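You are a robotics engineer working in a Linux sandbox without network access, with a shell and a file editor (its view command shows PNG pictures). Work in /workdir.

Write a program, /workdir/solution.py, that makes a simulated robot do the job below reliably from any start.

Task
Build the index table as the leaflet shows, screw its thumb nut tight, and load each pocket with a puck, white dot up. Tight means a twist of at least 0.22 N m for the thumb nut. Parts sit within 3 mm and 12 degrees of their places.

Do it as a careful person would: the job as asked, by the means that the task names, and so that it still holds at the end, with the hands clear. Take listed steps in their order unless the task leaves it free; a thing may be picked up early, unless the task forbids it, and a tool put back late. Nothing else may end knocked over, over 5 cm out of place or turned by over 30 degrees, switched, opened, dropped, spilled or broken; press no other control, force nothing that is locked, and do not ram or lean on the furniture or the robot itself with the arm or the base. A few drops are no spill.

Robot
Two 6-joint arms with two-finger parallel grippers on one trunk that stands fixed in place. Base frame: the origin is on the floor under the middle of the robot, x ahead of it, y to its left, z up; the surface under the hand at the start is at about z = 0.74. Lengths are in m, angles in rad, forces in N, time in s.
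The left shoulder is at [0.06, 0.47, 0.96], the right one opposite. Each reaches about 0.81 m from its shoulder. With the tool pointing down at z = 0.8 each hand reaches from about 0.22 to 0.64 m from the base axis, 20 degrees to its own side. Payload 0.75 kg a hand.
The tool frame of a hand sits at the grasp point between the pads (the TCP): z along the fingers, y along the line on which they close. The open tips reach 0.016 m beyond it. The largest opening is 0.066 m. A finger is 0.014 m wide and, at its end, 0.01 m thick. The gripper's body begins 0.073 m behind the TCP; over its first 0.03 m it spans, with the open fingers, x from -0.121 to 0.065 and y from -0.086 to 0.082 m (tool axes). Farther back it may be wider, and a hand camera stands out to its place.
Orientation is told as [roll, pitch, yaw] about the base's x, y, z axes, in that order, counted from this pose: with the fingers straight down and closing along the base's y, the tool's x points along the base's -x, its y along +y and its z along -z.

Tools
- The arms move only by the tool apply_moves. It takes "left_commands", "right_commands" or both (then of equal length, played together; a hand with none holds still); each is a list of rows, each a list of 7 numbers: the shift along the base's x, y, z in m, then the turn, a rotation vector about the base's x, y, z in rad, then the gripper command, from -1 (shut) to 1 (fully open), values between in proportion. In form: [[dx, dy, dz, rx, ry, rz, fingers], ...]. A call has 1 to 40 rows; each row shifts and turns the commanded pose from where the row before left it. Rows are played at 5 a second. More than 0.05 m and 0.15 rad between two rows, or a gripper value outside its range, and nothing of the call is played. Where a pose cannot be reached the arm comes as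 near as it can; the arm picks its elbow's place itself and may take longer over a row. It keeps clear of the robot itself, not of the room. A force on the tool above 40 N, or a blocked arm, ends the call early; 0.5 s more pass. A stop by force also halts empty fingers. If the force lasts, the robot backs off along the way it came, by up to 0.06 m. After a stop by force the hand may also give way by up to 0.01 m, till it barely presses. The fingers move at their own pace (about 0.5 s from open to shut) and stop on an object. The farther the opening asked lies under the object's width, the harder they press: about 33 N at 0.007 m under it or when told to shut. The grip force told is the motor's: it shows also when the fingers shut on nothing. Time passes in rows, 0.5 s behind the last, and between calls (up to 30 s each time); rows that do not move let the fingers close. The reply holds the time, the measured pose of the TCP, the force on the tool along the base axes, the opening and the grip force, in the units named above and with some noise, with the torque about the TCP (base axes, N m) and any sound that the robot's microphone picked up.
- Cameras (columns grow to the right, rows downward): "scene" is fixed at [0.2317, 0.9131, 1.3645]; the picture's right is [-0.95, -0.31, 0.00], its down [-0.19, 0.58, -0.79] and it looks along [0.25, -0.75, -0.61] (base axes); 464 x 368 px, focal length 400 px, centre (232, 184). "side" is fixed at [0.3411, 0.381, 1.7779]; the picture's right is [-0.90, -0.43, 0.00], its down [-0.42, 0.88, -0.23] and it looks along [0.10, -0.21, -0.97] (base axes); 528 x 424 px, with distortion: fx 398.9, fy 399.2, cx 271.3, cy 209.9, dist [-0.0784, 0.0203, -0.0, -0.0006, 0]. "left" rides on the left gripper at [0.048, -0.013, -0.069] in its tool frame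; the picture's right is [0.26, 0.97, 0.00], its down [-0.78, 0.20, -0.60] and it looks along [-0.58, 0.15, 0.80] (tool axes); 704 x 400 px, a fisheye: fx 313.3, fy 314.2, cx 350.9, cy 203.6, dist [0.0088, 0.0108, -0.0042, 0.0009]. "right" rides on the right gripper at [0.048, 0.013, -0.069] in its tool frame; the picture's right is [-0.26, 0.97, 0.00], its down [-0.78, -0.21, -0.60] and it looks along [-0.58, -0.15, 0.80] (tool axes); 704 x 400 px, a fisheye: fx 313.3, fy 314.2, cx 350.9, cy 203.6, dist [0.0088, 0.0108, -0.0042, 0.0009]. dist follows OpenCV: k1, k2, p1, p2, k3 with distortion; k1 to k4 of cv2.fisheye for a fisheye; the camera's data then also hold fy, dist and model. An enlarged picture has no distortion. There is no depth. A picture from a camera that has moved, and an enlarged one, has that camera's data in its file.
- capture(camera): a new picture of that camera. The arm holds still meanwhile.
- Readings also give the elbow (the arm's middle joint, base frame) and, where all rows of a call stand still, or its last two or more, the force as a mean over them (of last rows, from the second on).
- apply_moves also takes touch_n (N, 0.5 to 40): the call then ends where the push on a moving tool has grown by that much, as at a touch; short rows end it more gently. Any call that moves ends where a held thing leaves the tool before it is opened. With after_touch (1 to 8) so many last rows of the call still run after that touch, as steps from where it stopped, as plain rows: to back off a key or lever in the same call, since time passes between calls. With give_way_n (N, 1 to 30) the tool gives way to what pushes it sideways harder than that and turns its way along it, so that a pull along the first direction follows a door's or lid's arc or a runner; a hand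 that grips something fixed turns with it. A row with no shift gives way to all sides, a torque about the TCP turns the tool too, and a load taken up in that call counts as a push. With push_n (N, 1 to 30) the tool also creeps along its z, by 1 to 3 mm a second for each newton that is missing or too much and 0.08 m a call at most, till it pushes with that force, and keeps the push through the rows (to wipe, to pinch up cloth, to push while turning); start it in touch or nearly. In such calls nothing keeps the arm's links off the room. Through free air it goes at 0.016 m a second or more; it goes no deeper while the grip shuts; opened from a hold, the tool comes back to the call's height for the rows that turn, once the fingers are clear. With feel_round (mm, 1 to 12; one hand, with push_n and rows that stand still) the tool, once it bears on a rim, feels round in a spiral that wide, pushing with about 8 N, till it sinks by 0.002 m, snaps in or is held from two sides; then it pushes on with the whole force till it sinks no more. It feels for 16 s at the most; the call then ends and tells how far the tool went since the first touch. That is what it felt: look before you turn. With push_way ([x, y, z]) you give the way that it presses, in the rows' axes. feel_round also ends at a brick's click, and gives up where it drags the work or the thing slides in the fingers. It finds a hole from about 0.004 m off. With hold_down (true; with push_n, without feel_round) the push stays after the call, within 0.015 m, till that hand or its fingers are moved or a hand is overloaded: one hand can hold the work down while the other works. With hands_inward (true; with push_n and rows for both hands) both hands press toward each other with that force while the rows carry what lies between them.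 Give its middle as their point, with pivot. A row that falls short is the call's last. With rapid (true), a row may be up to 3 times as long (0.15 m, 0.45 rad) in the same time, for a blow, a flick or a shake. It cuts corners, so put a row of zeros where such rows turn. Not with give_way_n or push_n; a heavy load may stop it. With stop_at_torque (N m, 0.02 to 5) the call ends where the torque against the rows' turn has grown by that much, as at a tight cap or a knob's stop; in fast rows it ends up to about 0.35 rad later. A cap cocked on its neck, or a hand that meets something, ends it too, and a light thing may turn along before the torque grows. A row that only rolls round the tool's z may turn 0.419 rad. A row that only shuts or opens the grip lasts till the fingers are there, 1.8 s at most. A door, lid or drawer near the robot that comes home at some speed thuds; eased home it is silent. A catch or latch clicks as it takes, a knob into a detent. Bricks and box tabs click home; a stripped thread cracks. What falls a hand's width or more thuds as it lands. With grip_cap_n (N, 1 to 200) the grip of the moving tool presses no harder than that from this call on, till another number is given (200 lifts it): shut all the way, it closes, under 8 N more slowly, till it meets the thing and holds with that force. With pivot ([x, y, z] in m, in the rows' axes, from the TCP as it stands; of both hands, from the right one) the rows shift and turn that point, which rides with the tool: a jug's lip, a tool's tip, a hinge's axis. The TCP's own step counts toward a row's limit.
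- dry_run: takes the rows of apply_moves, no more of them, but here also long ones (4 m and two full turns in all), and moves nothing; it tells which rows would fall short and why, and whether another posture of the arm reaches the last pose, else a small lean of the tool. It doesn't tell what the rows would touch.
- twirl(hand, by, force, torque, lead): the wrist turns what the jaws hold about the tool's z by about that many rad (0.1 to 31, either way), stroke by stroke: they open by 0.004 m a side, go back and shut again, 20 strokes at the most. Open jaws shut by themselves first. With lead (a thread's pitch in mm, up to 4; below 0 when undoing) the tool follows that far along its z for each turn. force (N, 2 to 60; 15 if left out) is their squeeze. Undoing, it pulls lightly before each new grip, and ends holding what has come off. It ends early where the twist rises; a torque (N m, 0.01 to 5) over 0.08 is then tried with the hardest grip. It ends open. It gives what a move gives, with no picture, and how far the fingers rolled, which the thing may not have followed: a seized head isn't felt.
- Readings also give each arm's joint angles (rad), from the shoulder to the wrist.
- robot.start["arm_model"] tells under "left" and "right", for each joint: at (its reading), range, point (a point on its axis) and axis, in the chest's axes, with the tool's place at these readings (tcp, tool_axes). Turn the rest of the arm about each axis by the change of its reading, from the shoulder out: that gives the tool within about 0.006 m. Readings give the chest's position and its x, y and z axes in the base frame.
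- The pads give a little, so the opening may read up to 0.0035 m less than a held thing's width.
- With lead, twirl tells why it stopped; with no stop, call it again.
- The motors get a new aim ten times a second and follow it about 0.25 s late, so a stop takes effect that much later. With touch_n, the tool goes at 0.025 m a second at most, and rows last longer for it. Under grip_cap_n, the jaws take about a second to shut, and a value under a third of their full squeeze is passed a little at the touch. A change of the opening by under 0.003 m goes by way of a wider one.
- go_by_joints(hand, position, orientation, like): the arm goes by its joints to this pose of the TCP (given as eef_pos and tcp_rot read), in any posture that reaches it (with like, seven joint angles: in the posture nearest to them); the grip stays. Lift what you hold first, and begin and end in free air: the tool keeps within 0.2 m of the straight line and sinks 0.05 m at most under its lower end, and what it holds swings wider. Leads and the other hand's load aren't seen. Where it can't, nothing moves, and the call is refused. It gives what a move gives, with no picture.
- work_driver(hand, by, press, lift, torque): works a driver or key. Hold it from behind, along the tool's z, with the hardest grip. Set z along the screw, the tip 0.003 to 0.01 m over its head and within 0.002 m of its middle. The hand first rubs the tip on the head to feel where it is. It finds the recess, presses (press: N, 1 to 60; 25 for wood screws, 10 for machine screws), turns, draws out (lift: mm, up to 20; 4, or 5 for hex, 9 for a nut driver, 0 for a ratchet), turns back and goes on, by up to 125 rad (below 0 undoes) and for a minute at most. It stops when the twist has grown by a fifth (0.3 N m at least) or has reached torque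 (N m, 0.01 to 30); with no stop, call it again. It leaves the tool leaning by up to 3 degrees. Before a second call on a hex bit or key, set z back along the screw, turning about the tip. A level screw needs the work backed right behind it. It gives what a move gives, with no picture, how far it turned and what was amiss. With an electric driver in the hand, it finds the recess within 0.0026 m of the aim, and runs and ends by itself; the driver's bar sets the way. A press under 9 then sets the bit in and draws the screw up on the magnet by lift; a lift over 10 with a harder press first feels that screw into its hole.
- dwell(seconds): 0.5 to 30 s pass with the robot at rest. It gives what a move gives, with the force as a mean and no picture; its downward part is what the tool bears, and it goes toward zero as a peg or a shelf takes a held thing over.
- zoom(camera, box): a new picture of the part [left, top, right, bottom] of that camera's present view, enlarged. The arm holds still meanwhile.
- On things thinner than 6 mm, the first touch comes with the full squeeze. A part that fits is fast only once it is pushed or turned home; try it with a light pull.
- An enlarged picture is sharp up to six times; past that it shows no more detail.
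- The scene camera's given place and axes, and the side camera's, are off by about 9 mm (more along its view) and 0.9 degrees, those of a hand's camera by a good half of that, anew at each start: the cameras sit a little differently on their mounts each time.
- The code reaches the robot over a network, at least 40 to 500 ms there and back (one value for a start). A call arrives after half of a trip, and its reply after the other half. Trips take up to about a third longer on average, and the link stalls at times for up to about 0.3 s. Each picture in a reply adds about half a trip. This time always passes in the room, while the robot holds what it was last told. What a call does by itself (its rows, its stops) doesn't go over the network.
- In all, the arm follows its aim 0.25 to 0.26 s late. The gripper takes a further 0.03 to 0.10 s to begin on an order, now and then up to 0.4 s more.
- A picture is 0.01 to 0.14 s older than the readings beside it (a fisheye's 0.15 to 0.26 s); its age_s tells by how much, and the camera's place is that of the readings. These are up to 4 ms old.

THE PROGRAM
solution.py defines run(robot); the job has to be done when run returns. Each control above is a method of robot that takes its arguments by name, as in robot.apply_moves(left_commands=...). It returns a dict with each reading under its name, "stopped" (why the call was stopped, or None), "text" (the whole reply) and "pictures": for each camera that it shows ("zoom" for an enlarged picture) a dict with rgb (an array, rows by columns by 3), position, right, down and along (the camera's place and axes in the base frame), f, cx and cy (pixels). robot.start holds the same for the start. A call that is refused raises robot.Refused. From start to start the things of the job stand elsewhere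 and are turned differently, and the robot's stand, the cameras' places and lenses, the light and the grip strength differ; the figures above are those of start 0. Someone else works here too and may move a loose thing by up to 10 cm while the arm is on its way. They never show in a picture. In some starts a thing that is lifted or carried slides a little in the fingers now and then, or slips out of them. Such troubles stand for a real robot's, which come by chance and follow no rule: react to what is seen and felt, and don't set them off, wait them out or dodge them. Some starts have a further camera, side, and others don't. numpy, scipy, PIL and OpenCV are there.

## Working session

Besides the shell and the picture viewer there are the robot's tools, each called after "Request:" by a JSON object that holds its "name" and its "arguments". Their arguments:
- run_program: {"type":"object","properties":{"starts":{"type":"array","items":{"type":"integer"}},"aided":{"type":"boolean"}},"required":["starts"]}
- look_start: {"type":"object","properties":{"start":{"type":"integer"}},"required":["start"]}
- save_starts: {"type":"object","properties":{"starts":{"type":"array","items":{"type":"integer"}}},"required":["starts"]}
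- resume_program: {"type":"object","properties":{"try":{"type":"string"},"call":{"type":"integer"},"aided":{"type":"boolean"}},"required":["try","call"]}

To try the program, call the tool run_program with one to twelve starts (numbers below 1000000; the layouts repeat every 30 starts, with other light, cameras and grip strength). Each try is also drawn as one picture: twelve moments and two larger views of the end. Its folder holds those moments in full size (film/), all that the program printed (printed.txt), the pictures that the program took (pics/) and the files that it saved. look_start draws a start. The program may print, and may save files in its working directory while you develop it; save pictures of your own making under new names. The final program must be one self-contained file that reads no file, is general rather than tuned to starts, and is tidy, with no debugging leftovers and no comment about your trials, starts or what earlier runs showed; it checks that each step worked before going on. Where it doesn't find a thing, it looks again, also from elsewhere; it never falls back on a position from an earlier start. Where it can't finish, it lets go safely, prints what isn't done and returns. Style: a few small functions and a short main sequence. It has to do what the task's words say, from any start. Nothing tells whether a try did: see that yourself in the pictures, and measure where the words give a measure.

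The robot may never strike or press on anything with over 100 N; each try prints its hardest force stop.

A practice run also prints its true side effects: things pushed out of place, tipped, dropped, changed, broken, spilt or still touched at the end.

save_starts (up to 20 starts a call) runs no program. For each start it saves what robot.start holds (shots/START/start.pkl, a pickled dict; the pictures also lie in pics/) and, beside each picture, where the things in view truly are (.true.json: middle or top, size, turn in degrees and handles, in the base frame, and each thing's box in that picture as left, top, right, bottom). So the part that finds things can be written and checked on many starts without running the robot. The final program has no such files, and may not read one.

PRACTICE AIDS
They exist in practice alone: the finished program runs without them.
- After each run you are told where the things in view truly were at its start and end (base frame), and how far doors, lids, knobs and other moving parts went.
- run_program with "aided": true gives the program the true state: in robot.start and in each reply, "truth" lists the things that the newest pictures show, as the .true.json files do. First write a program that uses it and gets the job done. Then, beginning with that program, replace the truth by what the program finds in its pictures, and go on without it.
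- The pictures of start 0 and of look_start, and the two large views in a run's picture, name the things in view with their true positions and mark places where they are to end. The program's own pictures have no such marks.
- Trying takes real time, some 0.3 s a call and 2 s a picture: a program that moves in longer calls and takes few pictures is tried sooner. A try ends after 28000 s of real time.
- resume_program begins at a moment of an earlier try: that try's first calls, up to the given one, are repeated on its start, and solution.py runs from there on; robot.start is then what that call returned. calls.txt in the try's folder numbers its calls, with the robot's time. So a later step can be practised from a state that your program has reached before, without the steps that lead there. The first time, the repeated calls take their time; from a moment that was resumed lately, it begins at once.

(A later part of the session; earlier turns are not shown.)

```bash
cd /workdir; for d in runs/033_start31 runs/033_start32 runs/027_start16 runs/027_start17 runs/033_start37; do echo $d; grep " stroke " $d/notes.txt | cut -c1-150 | awk 'NR==1 || NR%2==0'; grep " stroke " $d/notes.txt | tail -1|cut -c1-150; done; sed -n '/checkpoint clamp washer/,/stroke plan/p' runs/033_start41/notes.txt | grep -v inspect | cut -c1-200
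```

```text
runs/033_start31
[446] stroke plan left 1.91 0.3
[468] stroke 2.31 [0.00 0.13 0.14 0.16 0.17] 0.0341 [-1.0 1.8 -0.2 2.2 -8.3 -2.2]
[489] stroke 2.31 [0.13 0.14 0.16 0.17 0.08 0.06 0.13 0.15 0.11 0.07 0.16 0.18] 0.0344 [-1.9 0.8 -0.4 8.2 -7.5 -2.1]
[509] stroke 2.31 [0.11 0.07 0.16 0.18 0.10 0.08 0.11 0.19 0.12 0.13 0.11 0.17] 0.0348 [-1.2 -1.3 -0.5 1.0 -17.0 -2.5]
[532] stroke 2.31 [0.12 0.13 0.11 0.17 0.09 0.08 0.21 0.21 0.10 0.16 0.10 0.11] 0.0348 [-1.8 -0.1 -0.2 1.8 -12.2 -4.0]
[555] stroke 2.31 [0.16 0.10 0.11 0.05 0.15 0.14 0.23 0.10 0.05 0.13 0.15 0.22] 0.0342 [-2.3 -1.3 -0.2 5.3 -14.6 -7.7]
[579] stroke 2.31 [0.05 0.13 0.15 0.22 0.06 0.19 0.16 0.21 0.10 0.08 0.17 0.23] 0.0341 [-1.5 0.4 -0.4 6.6 -11.0 0.1]
[600] stroke 2.31 [0.08 0.17 0.23 0.07 0.10 0.14 0.19 0.15 0.05 0.12 0.19 0.19] 0.0341 [-3.2 0.1 -0.5 3.4 -15.9 -5.0]
[620] stroke 2.31 [0.12 0.19 0.19 0.07 0.11 0.13 0.16 0.03 0.20 0.27 0.40 0.35] 0.0348 [-0.6 0.1 -0.6 6.7 -16.2 0.6]
[630] stroke 0.92 [0.13 0.16 0.03 0.20 0.27 0.40 0.35 0.27 0.47 0.48 0.54 0.57] 0.034 [4.2 1.4 -0.6 4.5 -6.1 23.9]
runs/033_start32
[367] stroke plan left 2.02 0.4
[381] stroke 2.21 [0.00 0.13 0.09 0.17 0.13] 0.0353 [0.4 0.8 -0.5 5.6 -9.4 10.3]
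[399] stroke 2.21 [0.13 0.09 0.17 0.13 0.06 0.15 0.17 0.19 0.08 0.12 0.13 0.17] 0.0344 [-0.5 0.5 -0.3 5.4 -9.6 14.0]
[422] stroke 2.21 [0.08 0.12 0.13 0.17 0.11 0.08 0.12 0.22 0.07 0.10 0.11 0.14] 0.0346 [0.4 -0.1 -0.5 -2.4 -14.3 10.5]
[440] stroke 2.31 [0.07 0.10 0.11 0.14 0.07 0.11 0.13 0.19 0.11 0.09 0.11 0.23] 0.0345 [0.3 0.7 -0.3 7.7 -15.1 9.1]
[458] stroke 2.21 [0.11 0.09 0.11 0.23 0.13 0.11 0.19 0.20 0.09 0.10 0.17 0.25] 0.0348 [-0.3 -0.7 -0.5 -9.6 -19.1 21.5]
[478] stroke 2.21 [0.10 0.17 0.25 0.13 0.07 0.09 0.27 0.22 0.09 0.13 0.17 0.20] 0.0345 [-0.6 -0.1 -0.8 -3.5 -18.4 9.8]
[494] stroke 2.31 [0.09 0.13 0.17 0.20 0.13 0.13 0.20 0.19 0.07 0.14 0.18 0.30] 0.0347 [-0.7 -2.0 0.1 -3.5 -17.6 12.8]
[515] stroke 2.21 [0.14 0.18 0.30 0.09 0.08 0.13 0.20 0.24 0.14 0.10 0.15 0.19] 0.034 [-0.4 0.0 -0.4 3.1 -14.3 8.1]
[535] stroke 1.25 [0.14 0.10 0.15 0.19 0.11 0.18 0.20 0.31 0.28 0.27 0.52 0.50] 0.0341 [1.7 2.5 -0.4 -4.2 -8.7 33.5]
[535] stroke 1.25 [0.14 0.10 0.15 0.19 0.11 0.18 0.20 0.31 0.28 0.27 0.52 0.50] 0.0341 [1.7 2.5 -0.4 -4.2 -8.7 33.5]
runs/027_start16
[381] stroke plan left 2.07 0.4
[394] stroke 2.31 [0.00 0.13 0.15 0.09 0.21] 0.0347 [-1.9 -0.6 -0.4 8.2 -12.6 -5.6]
[418] stroke 2.31 [0.13 0.15 0.09 0.21 0.03 0.07 0.11 0.09 0.07 0.08 0.17 0.17] 0.0345 [-2.0 -0.2 -0.2 9.4 -14.4 1.8]
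[438] stroke 2.31 [0.07 0.08 0.17 0.17 0.12 0.11 0.14 0.11 0.10 0.14 0.16 0.19] 0.0342 [-2.2 -0.8 0.0 6.3 -8.9 -4.7]
[460] stroke 2.31 [0.10 0.14 0.16 0.19 0.06 0.13 0.12 0.07 0.14 0.09 0.15 0.19] 0.0339 [-2.2 -0.3 -0.0 5.4 -10.7 6.9]
[479] stroke 2.31 [0.14 0.09 0.15 0.19 0.12 0.11 0.12 0.20 0.08 0.12 0.12 0.12] 0.0344 [-1.7 0.4 -0.1 13.2 -15.1 8.2]
[499] stroke 2.31 [0.08 0.12 0.12 0.12 0.09 0.13 0.20 0.18 0.10 0.08 0.17 0.13] 0.0347 [-1.4 -0.7 -0.6 8.9 -17.3 9.9]
[519] stroke 2.31 [0.10 0.08 0.17 0.13 0.08 0.10 0.15 0.04 0.11 0.08 0.13 0.13] 0.0346 [-1.3 0.6 -0.4 11.6 -6.4 -0.7]
[541] stroke 2.31 [0.08 0.13 0.13 0.08 0.13 0.15 0.15 0.10 0.14 0.27 0.30 0.27] 0.0336 [-1.0 0.6 -0.2 5.2 -5.8 11.2]
[552] stroke 1.73 [0.10 0.14 0.27 0.30 0.27 0.27 0.31 0.39 0.43 0.39 0.50 0.55] 0.0342 [0.2 1.4 -0.9 8.4 -5.0 22.4]
runs/027_start17
[337] stroke plan left 2.04 0.4
[354] stroke 2.21 [0.00 0.11 0.19 0.22 0.25] 0.0343 [-1.2 0.4 -0.2 5.0 -4.9 9.7]
[372] stroke 2.21 [0.11 0.19 0.22 0.25 0.12 0.14 0.17 0.17 0.14 0.14 0.18 0.23] 0.0347 [-2.0 -0.8 -0.6 2.8 -12.1 11.6]
[392] stroke 2.21 [0.14 0.14 0.18 0.23 0.08 0.17 0.17 0.22 0.09 0.11 0.20 0.21] 0.0339 [-1.9 1.2 -0.1 0.9 -9.1 15.0]
[411] stroke 2.21 [0.11 0.20 0.21 0.07 0.15 0.22 0.29 0.13 0.13 0.19 0.22 0.30] 0.0349 [-3.0 0.0 -0.2 1.9 -11.7 11.8]
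[431] stroke 2.21 [0.22 0.30 0.11 0.15 0.18 0.18 0.32 0.12 0.07 0.10 0.17 0.20] 0.0347 [-1.6 -0.5 -0.5 1.7 -9.6 7.9]
[451] stroke 2.21 [0.10 0.17 0.20 0.10 0.11 0.22 0.33 0.07 0.14 0.17 0.29 0.18] 0.0342 [-2.8 -2.1 0.1 -3.4 -11.2 1.6]
[473] stroke 2.21 [0.14 0.17 0.29 0.18 0.15 0.13 0.19 0.15 0.12 0.15 0.18 0.21] 0.0348 [-3.0 0.2 -0.3 4.6 -13.0 4.8]
[493] stroke 2.21 [0.12 0.15 0.18 0.21 0.11 0.13 0.20 0.17 0.12 0.15 0.24 0.27] 0.0341 [-2.4 0.8 -0.4 6.8 -5.8 14.6]
[517] stroke 1.12 [0.27 0.15 0.16 0.25 0.33 0.34 0.27 0.40 0.43 0.48 0.49 0.53] 0.0339 [1.8 0.2 -0.3 -2.7 -8.1 20.9]
[517] stroke 1.12 [0.27 0.15 0.16 0.25 0.33 0.34 0.27 0.40 0.43 0.48 0.49 0.53] 0.0339 [1.8 0.2 -0.3 -2.7 -8.1 20.9]
runs/033_start37
[381] stroke plan left 0.31 0.0
[405] stroke 5.71 [0.00 0.11 0.12 0.15 0.14 0.14 0.12 0.10 0.10 0.12 0.10] 0.0342 [0.4 0.4 -1.0 -0.8 -1.3 7.5]
[438] stroke 5.71 [0.11 0.12 0.12 0.10 0.08 0.08 0.12 0.12 0.11 0.08 0.09 0.14] 0.0342 [0.1 0.8 -1.2 -2.9 -3.4 11.6]
[472] stroke 5.71 [0.08 0.10 0.09 0.07 0.10 0.13 0.09 0.16 0.11 0.11 0.10 0.15] 0.0348 [-0.1 0.5 -1.3 1.0 -2.2 8.6]
[500] stroke 2.86 [0.10 0.10 0.12 0.10 0.17 0.15 0.30 0.32 0.44 0.37 0.49 0.50] 0.0339 [1.2 2.1 -0.5 4.3 -3.2 27.9]
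[500] stroke 2.86 [0.10 0.10 0.12 0.10 0.17 0.15 0.30 0.32 0.44 0.37 0.49 0.50] 0.0339 [1.2 2.1 -0.5 4.3 -3.2 27.9]
[386] == checkpoint clamp washer real 1126 s cpu 129 s sim 719 s
[386] plan thumb nut left cost 1.27 1.27 lean 0.2 [0.4578 0.2116 0.8668]
[390] measure thumb nut 0.59 [1.1 0.9 -7.0 22.3 -5.5 -0.2]
[390] plan thumb nut left cost 1.27 1.27 lean 0.2 [0.4578 0.2116 0.8668]
[394] measure thumb nut 0.76 [-0.1 -0.1 -0.5 17.6 0.9 0.0]
[403] pick thumb nut [-0.5 0.6 1.1 5.5 -0.4 1.1]
[405] lifted 0.0335 -3.2
[408] held thumb nut [0.82 0.82 0.82 0.82] [-0.3 0.4 -0.5 6.8 25.7 -0.0] gap 0.0348
[413] held thumb nut [0.87 0.87 0.87 0.87] [0.0 0.4 0.0 6.5 -4.3 0.0] gap 0.0347
[416]   lined up [-0.4 0.1 0.0 -6.0 1.6 -1.3] -1.7
[417]   dip 0.0065 [-0.7 1.0 -0.3 10.8 5.4 1.7] [2.40 -2.00 3.30]
[418]   sink 1.5 [-0.6 0.8 0.8 5.9 4.9 2.7] [5.40 -4.90 4.00]
[424] held thumb nut [0.87 0.87 0.87 0.87] [-0.8 0.5 -0.0 13.1 62.1 -0.0] gap 0.0347
[424] thread 5.7 [-2.9 2.2 0.2 -29.4 -31.2 589.8]
the nut has missed its thread
[430] held thumb nut [0.80 0.80 0.80 0.80] [0.7 0.5 -0.2 11.0 -40.1 0.0] gap 0.0347
[431]   sink 1.5 [0.5 0.1 -1.9 8.3 24.9 14.6] [-3.20 5.60 2.80]
[436] measure thumb nut 0.55 [-0.6 -2.9 -0.6 -0.5 -1.4 -0.0]
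[436] plan thumb nut left cost 0.36 0.36 lean 0.0 [0.4578 0.2116 0.8668]
[440] measure thumb nut 0.67 [0.2 0.2 -0.1 29.7 -2.9 7.3]
[448] pick thumb nut [1.0 -0.3 0.1 -0.5 -4.6 -1.3]
[450] lifted 0.0311 -2.1
[452] held thumb nut [0.79 0.79 0.79 0.79] [1.2 0.2 -1.1 -10.5 -6.6 -0.0] gap 0.0347
[456] held thumb nut [0.78 0.79 0.78 0.78] [-0.3 0.1 0.4 -14.4 3.4 0.0] gap 0.0347
[460]   lined up [0.6 0.0 0.0 -3.6 -0.7 0.8] 1.8
[461]   dip 0.0065 [0.3 -0.9 -0.8 -0.2 -3.7 1.0] [-4.20 2.70 1.50]
[462]   sink 1.5 [0.8 -0.7 0.4 -5.9 -0.8 4.2] [-1.20 0.10 2.40]
[468] held thumb nut [0.87 0.87 0.87 0.87] [0.4 0.3 -0.2 -6.3 -12.6 -0.0] gap 0.0347
[468] thread 5.2 [0.6 -0.7 -0.7 8.2 -1.5 1095.4]
[472] measure thumb nut 0.84 [0.1 -0.5 -0.8 7.5 -0.9 -0.7]
[472] stroke plan left 0.36 0.0
```

```bash
cd /workdir; for s in 36 41; do echo == $s; grep -B6 -A14 "ended its move early" runs/033_start$s/notes.txt | grep -v "^\[[0-9]*\]   " | cut -c1-170; done; cat runs/033_start36/printed.txt | tail -5; grep -h "lifted" runs/033_*/notes.txt | awk '{print $3}' | sort -n | head -12 | tr '\n' ' '
```

```text
== 36
[156] room work puck 0.01 0.01 0.0001 0.0
[156] == checkpoint room real 870 s cpu 170 s sim 374 s
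[156] plan ball bearing left cost 0.44 0.44 lean 0.0 [0.4570 0.3142 0.7700]
[161] measure ball bearing 0.74 [-3.1 -4.8 -0.3 -2.9 8.1 -0.3]
[167] pick ball bearing [0.8 0.4 0.0 -3.2 -2.2 2.0]
[169] !! stopped in row 7 (left hand): the held thing left the tool; the commanded pose is now the measured one None []
the left arm ended its move early: stopped in row 7 (left hand): the held thing left the tool; the commanded pose is now the measured one
[175] measure ball bearing 0.76 [1.3 -8.6 -0.4 -9.2 -16.1 -0.8]
[175] plan ball bearing left cost 0.51 0.51 lean 0.0 [0.4570 0.3142 0.7700]
[179] measure ball bearing 0.72 [-0.8 0.4 0.3 -2.9 6.3 0.0]
[185] pick ball bearing [-0.3 -1.0 0.0 -7.7 5.5 1.5]
[187] lifted 0.0294 -2.7
[189] held ball bearing [0.72 0.72 0.72 0.72] [-0.2 0.3 1.3 0.2 6.8 0.0] gap 0.0334
[193] held ball bearing [0.74 0.74 0.74 0.74] [-0.0 0.3 0.2 -1.0 1.8 -0.0] gap 0.0334
[209] held ball bearing [0.68 0.68 0.68 0.67] [-0.0 0.2 0.1 -2.4 2.0 -0.0] gap 0.0334
[213] measure ball bearing 0.76 [-0.4 -0.1 0.4 -8.5 4.0 -0.2]
== 41
[85] room work puck 0.0 0.19 0.0008 0.0
[85] == checkpoint room real 458 s cpu 69 s sim 173 s
[85] plan ball bearing left cost 0.18 0.18 lean 0.0 [0.4578 0.2116 0.7700]
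[89] measure ball bearing 0.76 [1.9 -1.1 -2.0 1.0 -15.7 -0.6]
[93] pick ball bearing [-0.1 -0.3 -0.6 -4.6 -4.1 1.3]
[95] !! stopped in row 7 (left hand): the held thing left the tool; the commanded pose is now the measured one None []
the left arm ended its move early: stopped in row 7 (left hand): the held thing left the tool; the commanded pose is now the measured one
[101] measure ball bearing 0.74 [-4.9 -0.8 -0.3 224.9 1.9 -5.8]
[101] plan ball bearing left cost 0.79 0.79 lean 0.1 [0.4578 0.2116 0.7700]
[105] measure ball bearing 0.76 [0.2 0.0 0.4 20.0 -3.0 -16.2]
[112] pick ball bearing [-0.8 0.4 0.9 -2.3 9.8 3.9]
[114] lifted 0.0317 -1.7
[116] held ball bearing [0.74 0.74 0.74 0.74] [1.0 0.3 1.1 -11.6 -5.6 -0.0] gap 0.0338
[117] !! stopped in row 7 (left hand): the held thing left the tool; the commanded pose is now the measured one None []
the left arm ended its move early: stopped in row 7 (left hand): the held thing left the tool; the commanded pose is now the measured one
[123] inspect ball bearing 0.77 [0.4940 0.1164 0.7495] 0.0
[123] plan ball bearing left cost 0.29 0.29 lean 0.0 [0.4578 0.2116 0.7700]
[127] measure ball bearing 0.76 [-1.4 0.6 1.7 -4.1 -3.5 -0.3]
[135] pick ball bearing [-0.6 0.4 -0.5 2.0 1.8 1.1]
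[137] lifted 0.03 -0.8
[139] held ball bearing [0.73 0.73 0.73 0.73] [-0.1 0.4 0.0 -1.7 14.6 0.0] gap 0.0336
[142] held ball bearing [0.77 0.77 0.77 0.77] [-0.1 0.3 0.1 -2.0 0.4 -0.0] gap 0.0336
[152] measure ball bearing 0.77 [-0.8 1.0 0.1 24.6 3.1 0.1]
[152] == checkpoint ball bearing real 602 s cpu 80 s sim 299 s
[152] plan spindle left cost 3.43 3.43 lean 0.85 [0.4578 0.2116 0.7570]
0.0223 0.0224 0.0237 0.0248 0.0251 0.0252 0.0263 0.0265 0.0266 0.0273 0.0274 0.0276 
```

```bash
cd /workdir; ls; wc -l src/*.py; cat src/l_nut.py; cat src/z_main.py
```

```text
dev
pics
runs
shots
solution.py
src
start0
  151 src/a_math.py
   77 src/b_shapes.py
  140 src/c_vision.py
  131 src/d_models.py
  226 src/e_arm.py
  159 src/f_finding.py
  113 src/g_calib.py
  140 src/h_cell.py
  149 src/i_survey.py
  180 src/j_grips.py
  366 src/k_handling.py
   94 src/l_nut.py
   68 src/z_main.py
 1994 total


# ---------------------------------------------------------------- the thumb nut

NUT_PITCH = 0.00125
THREAD_STIFFNESS = 0.5    # N m for each rad, once the nut bears on the washer
TIGHT_TWIST = 0.48        # well over the 0.22 N m asked, as the joint's friction is in the reading
MOST_TURNS = 9
INDEX_PLAY = 0.11         # how far tightening leaves the disc turned in the play of the cross


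def about(axis, angle):
    return axis @ spin(angle) @ inverse(axis)


def orbit(arm, axis, tool, angle, **options):
    """Swings the hand from a pose round an upright axis."""
    pace = 0.13 if tilt_of(tool) > np.pi - 0.06 else 0.085
    steps = np.linspace(0, angle, int(abs(angle) / pace) + 2)[1:]
    arm.drive([arm.joints_for(about(axis, step) @ tool) for step in steps], touching=True, **options)


def swing_room(cell, arm, axis):
    """How far the hand can swing clockwise round an upright axis."""
    points = cell.obstacles(*cell.all(NUT))
    for angle in np.arange(0, TURN, 0.1):
        tool = about(axis, -angle - 0.1) @ arm.tool()
        if not arm.reaches(tool, 0.594) or hand_clearance(tool, NUT.width + PLAY, points) < 0:
            break
    return angle


def start_thread(cell, arm, axis):
    """Turns the held nut by one stroke under a light push, so that its thread takes; back again if it strays."""
    tool, angle = arm.tool(), swing_room(cell, arm, axis)
    orbit(arm, axis, tool, -angle, force=2.0)
    arm.relax()
    measure_held(cell, arm)
    note('thread', angle, difference(arm.tool() @ cell.hold, axis) * 1e3)
    if apart(arm.tool() @ cell.hold, axis) > 0.0025:
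        orbit(arm, axis, about(axis, -angle) @ tool, angle + 0.2)
        raise Trouble('the nut has missed its thread')


def stroke(cell, arm, axis, twists):
    """Turns the gripped nut as far as the hand can swing or until it is tight; lists the twists, returns the angle."""
    tool, room, angle = arm.tool(), swing_room(cell, arm, axis), 0.0
    while angle < room and min(twists[-2:]) < TIGHT_TWIST:
        step = min(np.clip((TIGHT_TWIST - twists[-1]) / THREAD_STIFFNESS, 0.08, 0.6), room - angle + 0.01)
        orbit(arm, axis, about(axis, -angle) @ tool, -step, force=1.0, rest=False)
        angle += step
        if not holding(arm, NUT):
            raise Trouble('the fingers have slipped off the nut')
        twists.append(arm.twist())
    note('stroke', round(angle, 2), [float(t) for t in twists[-12:]], arm.gap, difference(arm.tool(), about(axis, -angle) @ tool) * 1e3)
    arm.relax()
    return angle


def screw_down(cell, nut, arm, hand):
    """Turns the nut stroke by stroke until it is tight, and then the whole stack back into the middle of its play."""
    approach(cell, arm, nut, hand)
    top, turned, twists = upright(*nut.frame[:3, 3], yaw_of(nut.frame)), 0.0, [0.0]
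    descend(arm, NUT, top @ hand)
    while turned < MOST_TURNS * TURN:
        nut.frame = raised(top, max(-NUT_PITCH * turned / TURN, TABLE + NUT_SEATED - top[2, 3]))
        arm.settle(nut.frame @ hand, 0.001, 0.002)
        close_on(arm, NUT)
        angle = stroke(cell, arm, nut.frame, twists)
        turned += angle
        if min(twists[-2:]) >= TIGHT_TWIST:
            orbit(arm, nut.frame, arm.tool(), INDEX_PLAY)
            arm.relax()
            return withdraw(arm, NUT)
        arm.grip(NUT.width + PLAY)
        orbit(arm, nut.frame, about(nut.frame, -angle) @ nut.frame @ hand, angle)
    raise Trouble('the nut does not get tight')


def tighten(cell, seat):
    """Puts the nut on its thread and screws it tight."""
    for _ in range(3):
        nut = fit(cell, NUT, seat)
        leg = plan_stroke(cell, nut, seat)
        try:
            screw_down(cell, nut, leg.arm, leg.hand)
            found = look_for(cell, NUT, nut.frame, (-0.004, 0, 0.004))
            if found is not None and abs(found[2, 3] - TABLE - NUT_SEATED) < 0.003:
                nut.frame, nut.fitted = raised(seat.frame, NUT_SEATED - NUT_ON_THREAD), True
                return
        except Trouble as trouble:
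            print(trouble)
            recover(cell, nut, leg)
    raise Trouble('the nut is not tight on the washer')


# ---------------------------------------------------------------- the job

# For each part in the leaflet's order: its place along the base's x, its height and turn, and its gates' heights.
STACK = [(BEARING, 0, 0.030, 0, [0.037]), (SPINDLE, 0, 0.017, TURN / 8, [0.041]), (CRANK, 0.05, 0.040, 0, [0.065]),
         (CROSS, 0, 0.045, TURN / 8, [0.128, 0.1085]), (SLEEVE, 0, 0.067, 0, [0.128, 0.1085]),
         (DISC, 0, 0.083, TURN / 8, [0.128, 0.1085]), (WASHER, 0, 0.111, 0, [0.128]), (NUT, 0, NUT_ON_THREAD, 0, [0.128])]
POCKET_FLOOR, POCKET_DEPTH = 0.004, 0.008


def stack_seats(base):
    return {kind: Seat(base @ upright(x, 0, z, yaw), tuple(np.subtract(gates, z)), 0.003 * (kind is BEARING), kind is NUT)
            for kind, x, z, yaw, gates in STACK}


def make_room(cell, seats):
    """Sets aside the parts that lie on something, and those that the growing stack would hem in."""
    for k, kind in list(enumerate(KINDS))[2:]:
        earlier = [thing for thing in cell.things if thing.kind in KINDS[:k]]
        stack = np.vstack([bulk_of(other, seats[other].frame) for other in KINDS[:k]])
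        for thing in cell.all(kind):
            now, later = (grip_costs(cell, kind, thing.frame, points).min()
                          for points in (cell.obstacles(thing), np.vstack([cell.obstacles(thing, *earlier), stack])))
            note('room', kind.name, round(now, 2), round(later, 2), round(thing.frame[2, 3] - TABLE, 4), round(tilt_of(thing.frame), 2))
            if later > now + 1.2 or not thing.on_table():
                set_aside(cell, thing)


def load_pocket(cell, number):
    """Measures the disc and puts a puck into one of its pockets."""
    disc = cell.all(DISC)[0]
    found = look_for(cell, DISC, disc.frame)
    if found is None:
        raise Trouble('the disc is not seen')
    disc.frame = upright(*found[:2, 3], disc.frame[2, 3], yaw_of(found))
    fit(cell, PUCK, Seat(pose(apply(disc.frame @ spin(number * TURN / 4), (*POCKET, POCKET_FLOOR))), (POCKET_DEPTH,)))


def build(cell, steps):
    """Does the steps and strikes each off the list when it is done."""
    calibrate(cell)
    search(cell)
    checkpoint(cell, 'surveyed')
    seats = stack_seats(cell.base)
    make_room(cell, seats)
    if missing(cell):
        search(cell)
        make_room(cell, seats)
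    checkpoint(cell, 'room')
    while steps:
        if steps[0] is PUCK:
            load_pocket(cell, len(steps))
        elif steps[0] is NUT:
            tighten(cell, seats[NUT])
        else:
            fit(cell, steps[0], seats[steps[0]])
        checkpoint(cell, steps[0].name)
        steps.pop(0)


def run(robot):
    cell, steps = Cell(robot), [kind for kind in KINDS for _ in range(kind.count)]
    try:
        build(cell, steps)
    except Exception as trouble:
        print(f'Stopped, because {trouble}. Not done:', ', '.join(kind.name for kind in steps))
    clear_hands(cell)
```

```bash
cd /workdir; cat src/j_grips.py; cat dev/build.py; cat dev/sub.py
```

```text
# ---------------------------------------------------------------- choosing grips

GRIP_POINT = np.array([0.003, 0, 0.011])
# Leans for the spindle alone, which may have to be taken up lying.
FAR_LEANS = (-2.5, -2.25, -2, -1.75, -1.5, -1.25, -1.05, -0.85, -0.7, 1.15, 1.4, 1.7, 2)
LEANS = (-0.3, -0.15, 0, 0.1, 0.2, 0.3, 0.4, 0.5, 0.6, 0.7, 0.78, 0.85, 0.92, 1.0, *FAR_LEANS)
AZIMUTHS = np.arange(36) * TURN / 36
PLAY = 0.012
LIFT = 0.035
RELAY_COST = 1.8


@dataclass
class Seat:
    """Where a part goes. Gates are the heights over it at which the part has to find its way in."""
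    frame: np.ndarray
    gates: tuple = ()
    drop: float = 0.0    # the fingers cannot follow the part over this last stretch
    threaded: bool = False

    @property
    def entry(self):
        return max(self.gates, default=0.0)


@dataclass
class Leg:
    """One way of moving a thing: the tool's frame on the thing, and where the thing ends."""
    cost: float
    arm: Arm
    hand: np.ndarray
    seat: Seat


def hand_on(kind, azimuth, lean):
    """The tool's frame in the frame of a part that it grips.

    An upright hand has the nut on its roll axis. A hand that leans far grips higher, to clear what lies under it.
    """
    tool = facing(azimuth, lean) @ pose(-GRIP_POINT * [kind is not NUT or lean != 0, 1, 1.25 if lean in FAR_LEANS else 1])
    tips = kind.tips + (lean > 0.75) * min(0.005, 0.45 * (kind.height - kind.tips))
    return raised(tool, tips - apply(tool, FINGER[:2])[:, 2].min())


def hover(tool, share=1.0):
    """A pose back from a grip, from which the part is seen."""
    return raised(tool @ pose(-0.03 * share * UP), 0.025 * share)


def awkwardness(cell, arm, kind, tool, top, points, rise):
    """The cost of holding a part, whose top is given, from a tool pose and of lifting it; infinite if it cannot be done."""
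    if not (arm.reaches(tool) and arm.reaches(raised(tool, rise), 0.594)):
        return np.inf
    room = 1
    for other in (tool, hover(tool, 0.4), hover(tool), raised(tool, rise / 2)):
        room = min(room, hand_clearance(other, kind.width + PLAY, points))
        if room < -0.005:
            return np.inf
    others = points[(points[:, 2] > top[2]) & (length(points[:, :2] - top[:2]) > 0.012)]
    sight = min(sight_clearance((other @ arm.mount)[:3, 3], top, others) for other in (raised(tool, 0.01), hover(tool)))
    mishaps = sum(who is arm and apart(tool, where) < 0.03 and length(difference(tool, where)[3:]) < 0.5
                  for who, where in cell.mishaps)
    q, stretch = backward(arm.shoulder, tool), length(wrist_of(tool) - arm.shoulder)
    return (1.5 * (np.pi - tilt_of(tool)) + 0.1 * abs(q[5]) + 0.2 * abs(q[3]) + 8 * max(stretch - 0.56, 0)
            + 2 * max(1 - room / 0.012, 0) ** 2 + (room < 0) * (5 - 500 * room) + 2 * max(1 - sight / 0.015, 0) + 1.5 * mishaps)


def grip_costs(cell, kind, frame, points, rise=LIFT):
    """How awkward it is to hold a part at a frame and to lift it from there, by arm, lean and azimuth."""
    frame = raised(frame, max(TABLE - frame[2, 3], 0))
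    points, top = points[length(points[:, :2] - frame[:2, 3]) < 0.27], apply(frame, kind.height * UP)
    costs = np.full((len(cell.arms), len(LEANS), len(AZIMUTHS)), np.inf)
    for (n, lean), (k, azimuth) in itertools.product(enumerate(LEANS), enumerate(AZIMUTHS)):
        off_flats = abs(wrap(azimuth, TURN / 4)) if kind is SPINDLE else 0
        if off_flats < 0.55 and (kind is SPINDLE or lean not in FAR_LEANS):
            tool, extra = frame @ hand_on(kind, azimuth, lean), 20 * off_flats + 0.75 * (lean in FAR_LEANS)
            costs[:, n, k] = [awkwardness(cell, arm, kind, tool, top, points, rise) + extra for arm in cell.arms]
    return costs


def stroke_costs(costs):
    """From the costs of grips, those of the best clockwise strokes that start with them."""
    worst = np.maximum.accumulate([np.roll(costs, k, axis=2) for k in range(len(AZIMUTHS) - 3)])
    return np.min([worst[k] + 20 / k - 0.6 for k in range(3, len(worst))], 0)


def symmetries(kind):
    """The turns, in azimuth steps, after which a part fits its seat as well."""
    return range(0, len(AZIMUTHS), round(kind.period / AZIMUTHS[1]) or 1)


def best_leg(arms, kind, pick, place, seat, turns):
    total = np.stack([pick + np.roll(place, -turn, axis=2) for turn in turns])
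    t, a, n, k = np.unravel_index(total.argmin(), total.shape)
    turned = replace(seat, frame=seat.frame @ spin(AZIMUTHS[turns[t]]))
    return Leg(total.min(), arms[a], hand_on(kind, AZIMUTHS[k], LEANS[n]), turned)


def free_places(cell, thing, points):
    """Clear places on the table: some that both arms reach, and one near the thing, but off what it may lie on."""
    if not thing.on_table():
        points = np.vstack([points, column(*thing.frame[:2, 3], thing.kind.radius + 0.02, 0.001)])
    grid = table_points(cell, 0.015)
    grid = grid[grid[:, 0] > 0.28]
    room = KDTree(points[:, :2]).query(grid[:, :2])[0] - thing.kind.radius
    usable = (room > 0.02) & (length(grid[:, :2] - cell.base[:2, 3]) > 0.18)
    grid, crowding = grid[usable], 3 * np.maximum(0.05 - room[usable], 0)
    spans = np.array([length(grid[:, :2] - arm.shoulder[:2]) for arm in cell.arms])
    near = length(grid[:, :2] - thing.frame[:2, 3]) + 3 * np.maximum(spans.min(0) - 0.54, 0)
    places = []
    for score in (spans.max(0) + crowding, spans.max(0) + crowding, spans.max(0) + crowding, near + crowding):
        fresh = [k for k in np.argsort(score) if all(length(grid[k] - place) > 0.04 for place in places)]
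        places += [grid[k] for k in fresh[:1]]
    return [pose(place) for place in places]


def rests(cell, thing, points):
    """Where a thing can be left, as (seat, cost, the turns that it may have there)."""
    places, any_turn = free_places(cell, thing, points), range(len(AZIMUTHS))
    if thing.kind is not SPINDLE:
        return [(Seat(frame), RELAY_COST, any_turn) for frame in places]
    beds = [lying(frame[:3, 3], yaw) for frame in places for yaw in AZIMUTHS[::3]] * int(is_lying(thing.frame))
    return [(Seat(raised(cell.board, SOCKET_FLOOR), (0.02,)), RELAY_COST, any_turn),
            *[(Seat(frame), 3 * RELAY_COST, any_turn) for frame in places],
            *[(Seat(frame), 2 * RELAY_COST, symmetries(SPINDLE)) for frame in beds if part_clearance(SPINDLE, frame, points) > 0.008]]


def plan_move(cell, thing, seat):
    """The first leg of the handiest way to the seat: straight there, or to a rest for a new grip."""
    arms, kind, points = cell.arms, thing.kind, cell.obstacles(thing)
    pick = grip_costs(cell, kind, thing.frame, points)
    place = grip_costs(cell, kind, raised(seat.frame, seat.drop), points, seat.entry + 0.012)
    place = (stroke_costs(place) if seat.threaded else place) + 4 * np.square(LEANS)[:, None] * (kind is not SPINDLE)
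    best = best_leg(arms, kind, pick, place, seat, symmetries(kind))
    least = best.cost
    for rest, cost, turns in rests(cell, thing, points):
        if least > pick.min() + cost + place.min():
            between = grip_costs(cell, kind, rest.frame, points)
            for turn in turns:
                first = best_leg(arms, kind, pick, between, rest, [turn])
                second = best_leg(arms, kind, np.roll(between, -turn, axis=2), place, seat, symmetries(kind))
                if first.cost + second.cost + cost < least:
                    best, least = first, first.cost + second.cost + cost
    note('plan', kind.name, best.arm.side, 'cost', round(best.cost, 2), round(least, 2), 'lean', round(np.pi - tilt_of(best.hand), 2), best.seat.frame[:3, 3])
    return best if np.isfinite(least) else None


def cheapest(legs):
    return min((leg for leg in legs if np.isfinite(leg.cost)), key=lambda leg: leg.cost, default=None)


def plan_aside(cell, thing):
    """The handiest leg to any free place."""
    kind, points = thing.kind, cell.obstacles(thing)
    pick = grip_costs(cell, kind, thing.frame, points)
    return cheapest(best_leg(cell.arms, kind, pick, grip_costs(cell, kind, frame, points), Seat(frame), range(len(AZIMUTHS)))
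                    for frame in free_places(cell, thing, points))


def plan_rest(cell, arm):
    """The handiest leg that takes the held thing, as it is held, to a rest."""
    kind, points, hand, legs = cell.held.kind, cell.obstacles(cell.held), inverse(cell.hold), []
    for rest, cost, turns in rests(cell, cell.held, points):
        for turn in turns:
            frame = rest.frame @ spin(AZIMUTHS[turn])
            effort = awkwardness(cell, arm, kind, raised(frame, 0.002) @ hand, apply(frame, kind.height * UP), points, LIFT)
            legs.append(Leg(cost + effort, arm, hand, replace(rest, frame=frame)))
    return cheapest(legs)


def plan_stroke(cell, nut, seat):
    """The grip from which the nut is best turned."""
    costs = stroke_costs(grip_costs(cell, NUT, nut.frame, cell.obstacles(nut), 0.01))
    leg = best_leg(cell.arms, NUT, costs, np.zeros_like(costs), seat, [0])
    note('stroke plan', leg.arm.side, round(leg.cost, 2), round(np.pi - tilt_of(leg.hand), 2))
    if not np.isfinite(leg.cost):
        raise Trouble('no hand can turn the nut')
    return leg
"""writes the final solution.py from the sources, without the development calls"""
import glob,re,sys
text=''.join(open(f).read() for f in sorted(glob.glob('/workdir/src/[a-z]_*.py')))
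text=''.join(l for l in text.splitlines(True) if not re.match(r'\s*(note|checkpoint)\(',l))
text=re.sub(r'\n{4,}','\n\n\n',text)
assert 'note(' not in text and 'checkpoint(' not in text
compile(text,'solution.py','exec')
open(sys.argv[1] if len(sys.argv)>1 else '/workdir/solution.py','w').write(text)
print(len(text.splitlines()),'lines')
def sub(f,a,b):
    f='/workdir/src/'+f if '/' not in f else f
    s=open(f).read(); assert s.count(a)==1,(f,a,s.count(a)); open(f,'w').write(s.replace(a,b))
```

```bash
cd /workdir; cat src/k_handling.py
```

```text
# ---------------------------------------------------------------- picking and placing

# Offsets, along and across the way that a pressed part skids, that are tried where it does not find its way in.
RETRY_OFFSETS = np.array([(-0.5, 0), (-0.5, 0), (-1.3, 1.4), (-1.3, -1.4), (1.2, 0), (-2.6, 0)]) / 1000
FIRM_PUSH = 5.5


def zoom_on(arm, kind, frame, margin=0.014):
    return arm.zoom(apply(frame, kind.height / 2 * UP), max(kind.radius, kind.height / 2) + margin)


def measure(arm, kind, frame, heights=(0,)):
    """The frame of a part that should be near the given one, or None."""
    view = zoom_on(arm, kind, frame)
    guesses = [raised(frame, z) @ spin(yaw) for z in heights for yaw in ((-0.1, 0, 0.1) if kind.period else (0,))]
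    found, match = fit_part(view, kind, guesses, 0.015, [0.01, 0.01, 0.004, 0.04, 0.04, 0.2])
    note('measure', kind.name, round(match, 2), difference(found, frame) * 1e3)
    return at_rest(found) if match > FAIR_MATCH - 0.07 else None


def look_for(cell, kind, frame, heights=(0,)):
    """Goes to measure a part from above, from a second side too if need be."""
    for turn in (0, 0.8):
        arm = cell.look_at(apply(frame, (np.mean(heights) + kind.height / 2) * UP), 0.095 + 0.75 * kind.radius, turn)
        found = measure(arm, kind, frame, heights) if arm else None
        if found is not None:
            return found
    return None


def holding(arm, kind):
    return arm.opening == 0 and (0.005 if kind is SPINDLE else kind.width - 0.0045) < arm.gap < kind.width + 0.0045


def has_slid(arm):
    """Whether the fingers are shut on no more than the spindle's thread."""
    return arm.gap < 0.009


def grip_height(hold):
    """How far over its underside a held part is gripped."""
    return apply(inverse(hold), GRIP_POINT)[2]


def fit_held(view, camera, kind, prior, pivot, scope):
    """Fits of a held part near the prior; between the fingers it can slide and swing but not move across."""
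    yaws = (-0.07, 0, 0.07) if kind.period and kind is not SPINDLE else (0,)
    guesses = [pose(pivot + scope * z * UP) @ pitch(scope * tilt) @ pose(-pivot) @ prior @ spin(scope * yaw)
               for z in (-0.006, -0.003, 0, 0.003) for tilt in (-0.2, -0.1, 0, 0.1, 0.2) for yaw in yaws]
    slid = slide(view, kind.shape, [inverse(camera) @ guess for guess in guesses], 0.008 * scope)[:3]
    spread = [0.004 * scope, 0.0004, 0.004 * scope, 0.015, 0.15 * scope, 0.2 if len(yaws) > 1 else 0.002]
    return [refine([(view, camera)], kind.shape, start, prior, spread, (10, 6, 4, 3, 2, 1.5), pivot=pivot)
            for start in [prior] + [camera @ frame for frame in slid]]


def measure_held(cell, arm):
    """Measures how the held thing sits in the hand; tells whether it was seen."""
    kind = cell.held.kind
    if not holding(arm, kind):
        raise Trouble(f'the {kind.name} is not in the hand')
    if has_slid(arm) and grip_height(cell.hold) < THREAD_START:
        cell.hold = cell.hold @ pose((grip_height(cell.hold) - THREAD_START - 0.006) * UP)
    hold, pivot = cell.hold, grip_height(cell.hold) * UP
    view = zoom_on(arm, kind, arm.tool() @ hold)
    level = pose(hold[:3, 3] * [1, 0, 1], pitch(np.arctan2(hold[0, 2], hold[2, 2])))
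    camera, yaw = inverse(level) @ arm.mount, yaw_of(inverse(level) @ hold)
    prior = spin(yaw - wrap(yaw, kind.period) if kind is SPINDLE and arm.gap < kind.width else yaw)
    fits = fit_held(view, camera, kind, prior, pivot, 1)
    if max(fit[1] for fit in fits) < FAIR_MATCH:
        fits += fit_held(view, camera, kind, prior, pivot, 2.5)
    frame, match, _ = max(fits, key=lambda fit: fit[1])
    note('held', kind.name, [round(fit[1], 2) for fit in fits], difference(frame, prior) * 1e3, 'gap', arm.gap)
    if match > 0.45:
        cell.hold = level @ frame
    return match > 0.45


def approach(cell, arm, thing, hand):
    """Hovers over a thing and measures it; tells whether it stands as was thought."""
    cell.use(arm)
    cell.go(arm, hover(thing.frame @ hand))
    arm.grip(thing.kind.width + PLAY)
    found = measure(arm, thing.kind, thing.frame, (-0.004, 0, 0.004))
    if found is None:
        raise Trouble(f'the {thing.kind.name} is no longer where it was')
    shift, thing.frame = difference(found, thing.frame), found
    return length(shift[:3]) < 0.007 and length(shift[3:]) < 0.12


def descend(arm, kind, tool):
    """Takes the open fingers down round a part."""
    arm.move(hover(tool, 0.4), pace=0.015)
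    arm.settle(hover(tool, 0.4), 0.0015, 0.003)
    arm.move(tool, pace=0.006)
    error = arm.settle(tool, 0.001, 0.0009)
    note('pick', kind.name, error * 1e3)
    if length(error[:3]) > 0.004:
        raise Trouble(f'the hand does not get down to the {kind.name}')


def close_on(arm, kind):
    arm.grip(0)
    if not holding(arm, kind):
        raise Trouble(f'the {kind.name} was not gripped')


def withdraw(arm, kind):
    """Opens the fingers and takes them back to where the part is seen."""
    arm.grip(kind.width + PLAY)
    tool = raised(arm.tool(), 0.02)
    arm.move(tool, arm.lifted(hover(tool, 0.7), 0), pace=0.01, touching=True)


def draw_out(cell, arm, thing):
    """Slides a gripped part along the table where its rim may lie under the motor's leads."""
    leads, reach, points = cell.base @ pose(LEADS), thing.kind.radius + 0.02, cell.obstacles(thing)
    if not thing.on_table() or apart(thing.frame, leads) > reach:
        return
    steps = sheet((-0.06, 0, 0.002), (0.12, 0, 0), (0, 0.05, 0), 0.005) @ cell.base[:3, :3].T
    for step in sorted(steps, key=length):
        frame, tool = pose(step) @ thing.frame, pose(step) @ arm.tool()
        if (apart(frame, leads) > reach and arm.reaches(raised(tool, LIFT), 0.598)
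                and min(hand_clearance(tool, arm.gap, points) + 0.002, part_clearance(thing.kind, frame, points)) > -0.001):
            note('draw out', step)
            arm.move(tool, pace=0.004, touching=True)
            thing.frame = raised(frame, -step[2])
            return


def pick_up(cell, arm, thing, hand):
    descend(arm, thing.kind, thing.frame @ hand)
    close_on(arm, thing.kind)
    cell.held, cell.hold, thing.fitted = thing, inverse(arm.tool()) @ thing.frame, False
    draw_out(cell, arm, thing)
    start = arm.tool()
    arm.move(raised(start, LIFT), pace=0.01, touching=True)
    note('lifted', round(arm.tool()[2, 3] - start[2, 3], 4), arm.push())
    if has_slid(arm) or arm.tool()[2, 3] - start[2, 3] < 0.38 * LIFT:
        arm.move(raised(start, 0.02 * has_slid(arm)), pace=0.01, touching=True)
        arm.relax()
        cell.held = None
        raise Trouble(f'the {thing.kind.name} does not come up with the hand')
    measure_held(cell, arm)


def aligned(frame, kind, like):
    """The frame, turned by one of the part's symmetries to be most like another."""
    turn = yaw_of(inverse(frame) @ like)
    return frame @ spin(turn - wrap(turn, kind.period) if kind.period else turn)


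def height_over(cell, arm, frame):
    return (arm.tool() @ cell.hold)[2, 3] - frame[2, 3]


def check_hold(cell, arm, goal, rise):
    """Makes sure that the thing, as it now sits in the hand, can still be lowered to the goal from a height."""
    tool = raised(goal, 0.002) @ inverse(cell.hold)
    if not arm.reaches(raised(tool, rise), 0.602) or hand_clearance(tool, arm.gap, cell.obstacles(cell.held)) < -0.004:
        raise Trouble(f'the {cell.held.kind.name} has turned in the hand')


def enter(cell, arm, gate, depth):
    """Dips the held thing into a gate and rubs it round where it is held up; tells whether it got that deep."""
    for overshoot in (0.0065, 0.0095, 0.0125, 0.0155):
        before = height_over(cell, arm, gate)
        arm.dip(before + overshoot, overshoot > 0.007)
        height, push = height_over(cell, arm, gate), arm.push()
        note('  dip', overshoot, difference(arm.tool() @ cell.hold, gate) * 1e3, arm.reply[arm.side + '_contact_force'])
        if height > -depth and (push > FIRM_PUSH - 2 or before - height < 0.0008 and height < 0.0015):
            arm.rub()
            note('  rub', difference(arm.tool() @ cell.hold, gate) * 1e3, arm.reply[arm.side + '_contact_force'])
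        if height_over(cell, arm, gate) < -depth:
            return True
        if min(push, arm.push()) > FIRM_PUSH:
            break
    return False


def pass_gate(cell, arm, gate, end, depth, across):
    """Takes the held thing that deep through a gate, lifting it and aiming anew where it is held up."""
    kind = cell.held.kind
    for attempt, offset in enumerate(RETRY_OFFSETS):
        goal = pose(apply(spin(arm.skid(cell.hold[:3, 3])), (*offset, 0))) @ gate
        arm.move(raised(goal, 0.005) @ inverse(cell.hold), pace=0.006, touching=height_over(cell, arm, gate) < 0.003)
        if not measure_held(cell, arm) and attempt > 1:
            raise Trouble(f'the {kind.name} is not seen in the hand')
        check_hold(cell, arm, end, gate[2, 3] - end[2, 3])
        arm.line_up(goal @ inverse(cell.hold), cell.hold[:3, 3], 0.005, across)
        if enter(cell, arm, gate, depth):
            return
    raise Trouble(f'the {kind.name} does not go in')


def sink(cell, arm, goal):
    """Lowers the held thing until it bears on its seat, rubbing it round where it is held up."""
    for force in (1.5, 3, 4.5):
        arm.move(goal @ inverse(cell.hold), pace=0.006, touching=True, force=force)
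        note('  sink', force, difference(arm.tool() @ cell.hold, goal) * 1e3, arm.reply[arm.side + '_contact_force'])
        if force > 1.5 and height_over(cell, arm, goal) > 0.0012:
            arm.rub()
        if height_over(cell, arm, goal) < 0.0012 or force > 1.5 and arm.push() > 1.6 * FIRM_PUSH:
            break
    height = height_over(cell, arm, goal)
    arm.relax()
    if height > 0.0012:
        measure_held(cell, arm)
        if height_over(cell, arm, goal) > 0.003:
            raise Trouble(f'the {cell.held.kind.name} does not go down')


def lower(cell, arm, leg):
    """Carries the held thing over its seat and lowers it; returns the seat's frame as the thing is turned."""
    kind, seat = cell.held.kind, leg.seat
    goal = aligned(seat.frame, kind, seat.frame @ leg.hand @ cell.hold)
    end = raised(goal, seat.drop)
    check_hold(cell, arm, end, seat.entry + 0.012)
    cell.go(arm, raised(goal, seat.entry + 0.012) @ inverse(cell.hold))
    for gate in seat.gates:
        depth = min(0.004, gate - seat.drop - 0.0015 * (1 + seat.threaded))
        pass_gate(cell, arm, raised(goal, gate), end, depth, 0.0005 if gate == seat.gates[-1] else 0.001)
    if not seat.gates:
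        measure_held(cell, arm)
    sink(cell, arm, end)
    return goal


def put_down(cell, arm, leg):
    """Seats the held thing, lets go and measures where it is."""
    thing = cell.held
    goal = lower(cell, arm, leg)
    if leg.seat.threaded:
        start_thread(cell, arm, goal)
    thing.frame, cell.held = goal, None
    withdraw(arm, thing.kind)
    found = measure(arm, thing.kind, goal, (0, 0.004, 0.008))
    if found is None:
        raise Trouble(f'the {thing.kind.name} is not seen where it was put')
    thing.frame = found


def sits(thing, seat):
    error = difference(thing.frame, aligned(seat.frame, thing.kind, thing.frame))
    travel = (NUT_ON_THREAD - NUT_SEATED) * seat.threaded
    return (length(error[:2]) < 0.004 and -0.004 - travel < error[2] < 0.0028
            and length(error[3:5]) < 0.08 and abs(error[5]) < 0.17)


def lay_down(cell, arm):
    """Puts what the hand still holds on a free place; tells whether it is known to stand there."""
    for _ in range(3):
        leg = plan_rest(cell, arm) if cell.held and arm.gap > 0.004 else None
        if leg:
            try:
                put_down(cell, arm, leg)
                return True
            except Trouble as trouble:
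                print(trouble)
                cell.mishaps.append((arm, leg.seat.frame @ leg.hand))
    return False


def recover(cell, thing, leg):
    """After a mishap: lays down what the hand still holds, or else frees the hand and looks for the thing."""
    arm, kind, seat = leg.arm, thing.kind, leg.seat
    cell.mishaps.append((arm, (seat.frame if cell.held else thing.frame) @ leg.hand))
    if lay_down(cell, arm):
        return
    last = arm.tool() @ cell.hold if cell.held else thing.frame
    cell.held = None
    cell.things.remove(thing)
    if cell.working is arm:
        arm.grip(min(max(arm.gap, kind.width) + PLAY, OPEN))
        arm.move(arm.lifted(raised(arm.tool(), 0.02), TABLE + 0.1), pace=0.015, touching=True)
    heights = np.arange(-0.005 * seat.threaded, seat.entry + 0.005, 0.005)
    found = look_for(cell, kind, seat.frame, heights) if apart(last, seat.frame) < 0.03 else None
    if found is None and apart(last, thing.frame) < 0.03:
        found = look_for(cell, kind, thing.frame, (-0.004, 0, 0.004))
    if found is None:
        survey(cell, last[:3, 3])
    else:
        cell.things.append(Thing(kind, found))


def move_thing(cell, thing, leg):
    """Tries one leg. Afterwards the hand is empty, and the thing's frame is where it was last seen."""
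    try:
        if approach(cell, leg.arm, thing, leg.hand):
            pick_up(cell, leg.arm, thing, leg.hand)
            put_down(cell, leg.arm, leg)
    except Trouble as trouble:
        print(trouble)
        recover(cell, thing, leg)


def set_aside(cell, thing):
    """Moves a thing to a free place, if a hand can; tells whether it has left its place."""
    start = thing.frame
    for _ in range(3):
        leg = plan_aside(cell, thing)
        if leg is None:
            break
        move_thing(cell, thing, leg)
        if thing not in cell.things or apart(thing.frame, start) > 0.03:
            return True
    return False


def look_again(cell, thing):
    found = look_for(cell, thing.kind, thing.frame, (-0.004, 0, 0.004))
    if found is None:
        cell.things.remove(thing)
    else:
        thing.frame = found


def unblock(cell, thing):
    """Where no hand gets at a thing: sets a loose neighbour aside, or else measures the thing again."""
    near = [other for other in cell.things if other is not thing and not other.fitted
            and other.kind is not SPINDLE and apart(other.frame, thing.frame) < other.kind.radius + 0.08]
    if not any(set_aside(cell, other) for other in sorted(near, key=lambda other: apart(other.frame, thing.frame))):
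        look_again(cell, thing)


def find(cell, kind, seat):
    """The loose part of a kind that is nearest to its seat."""
    if not cell.all(kind, False):
        search(cell)
    if not cell.all(kind, False):
        raise Trouble(f'no {kind.name} was found')
    return min(cell.all(kind, False), key=lambda thing: apart(thing.frame, seat.frame))


def fit(cell, kind, seat):
    """Brings a part of a kind to its seat, by way of the table where it needs a new grip, and returns it."""
    cell.mishaps = []
    for _ in range(10):
        thing = find(cell, kind, seat)
        if length(thing.frame[:3, 3] - seat.frame[:3, 3]) < 0.015 and not sits(thing, seat):
            look_again(cell, thing)
        if thing not in cell.things:
            continue
        if sits(thing, seat):
            if not seat.threaded:
                thing.frame, thing.fitted = upright(*seat.frame[:3, 3], yaw_of(thing.frame)), True
            return thing
        leg = plan_move(cell, thing, seat)
        if leg is None:
            unblock(cell, thing)
        else:
            move_thing(cell, thing, leg)
    raise Trouble(f'the {kind.name} is not fitted')


def clear_hands(cell):
    """Lays down what is held, opens both hands and takes them away from the work."""
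    for arm in sorted(cell.arms, key=lambda arm: arm is not cell.working):
        try:
            lay_down(cell, arm)
            cell.held = None
            arm.grip(min(arm.gap + PLAY, OPEN))
            cell.park(arm)
        except Trouble as trouble:
            print(trouble)
```

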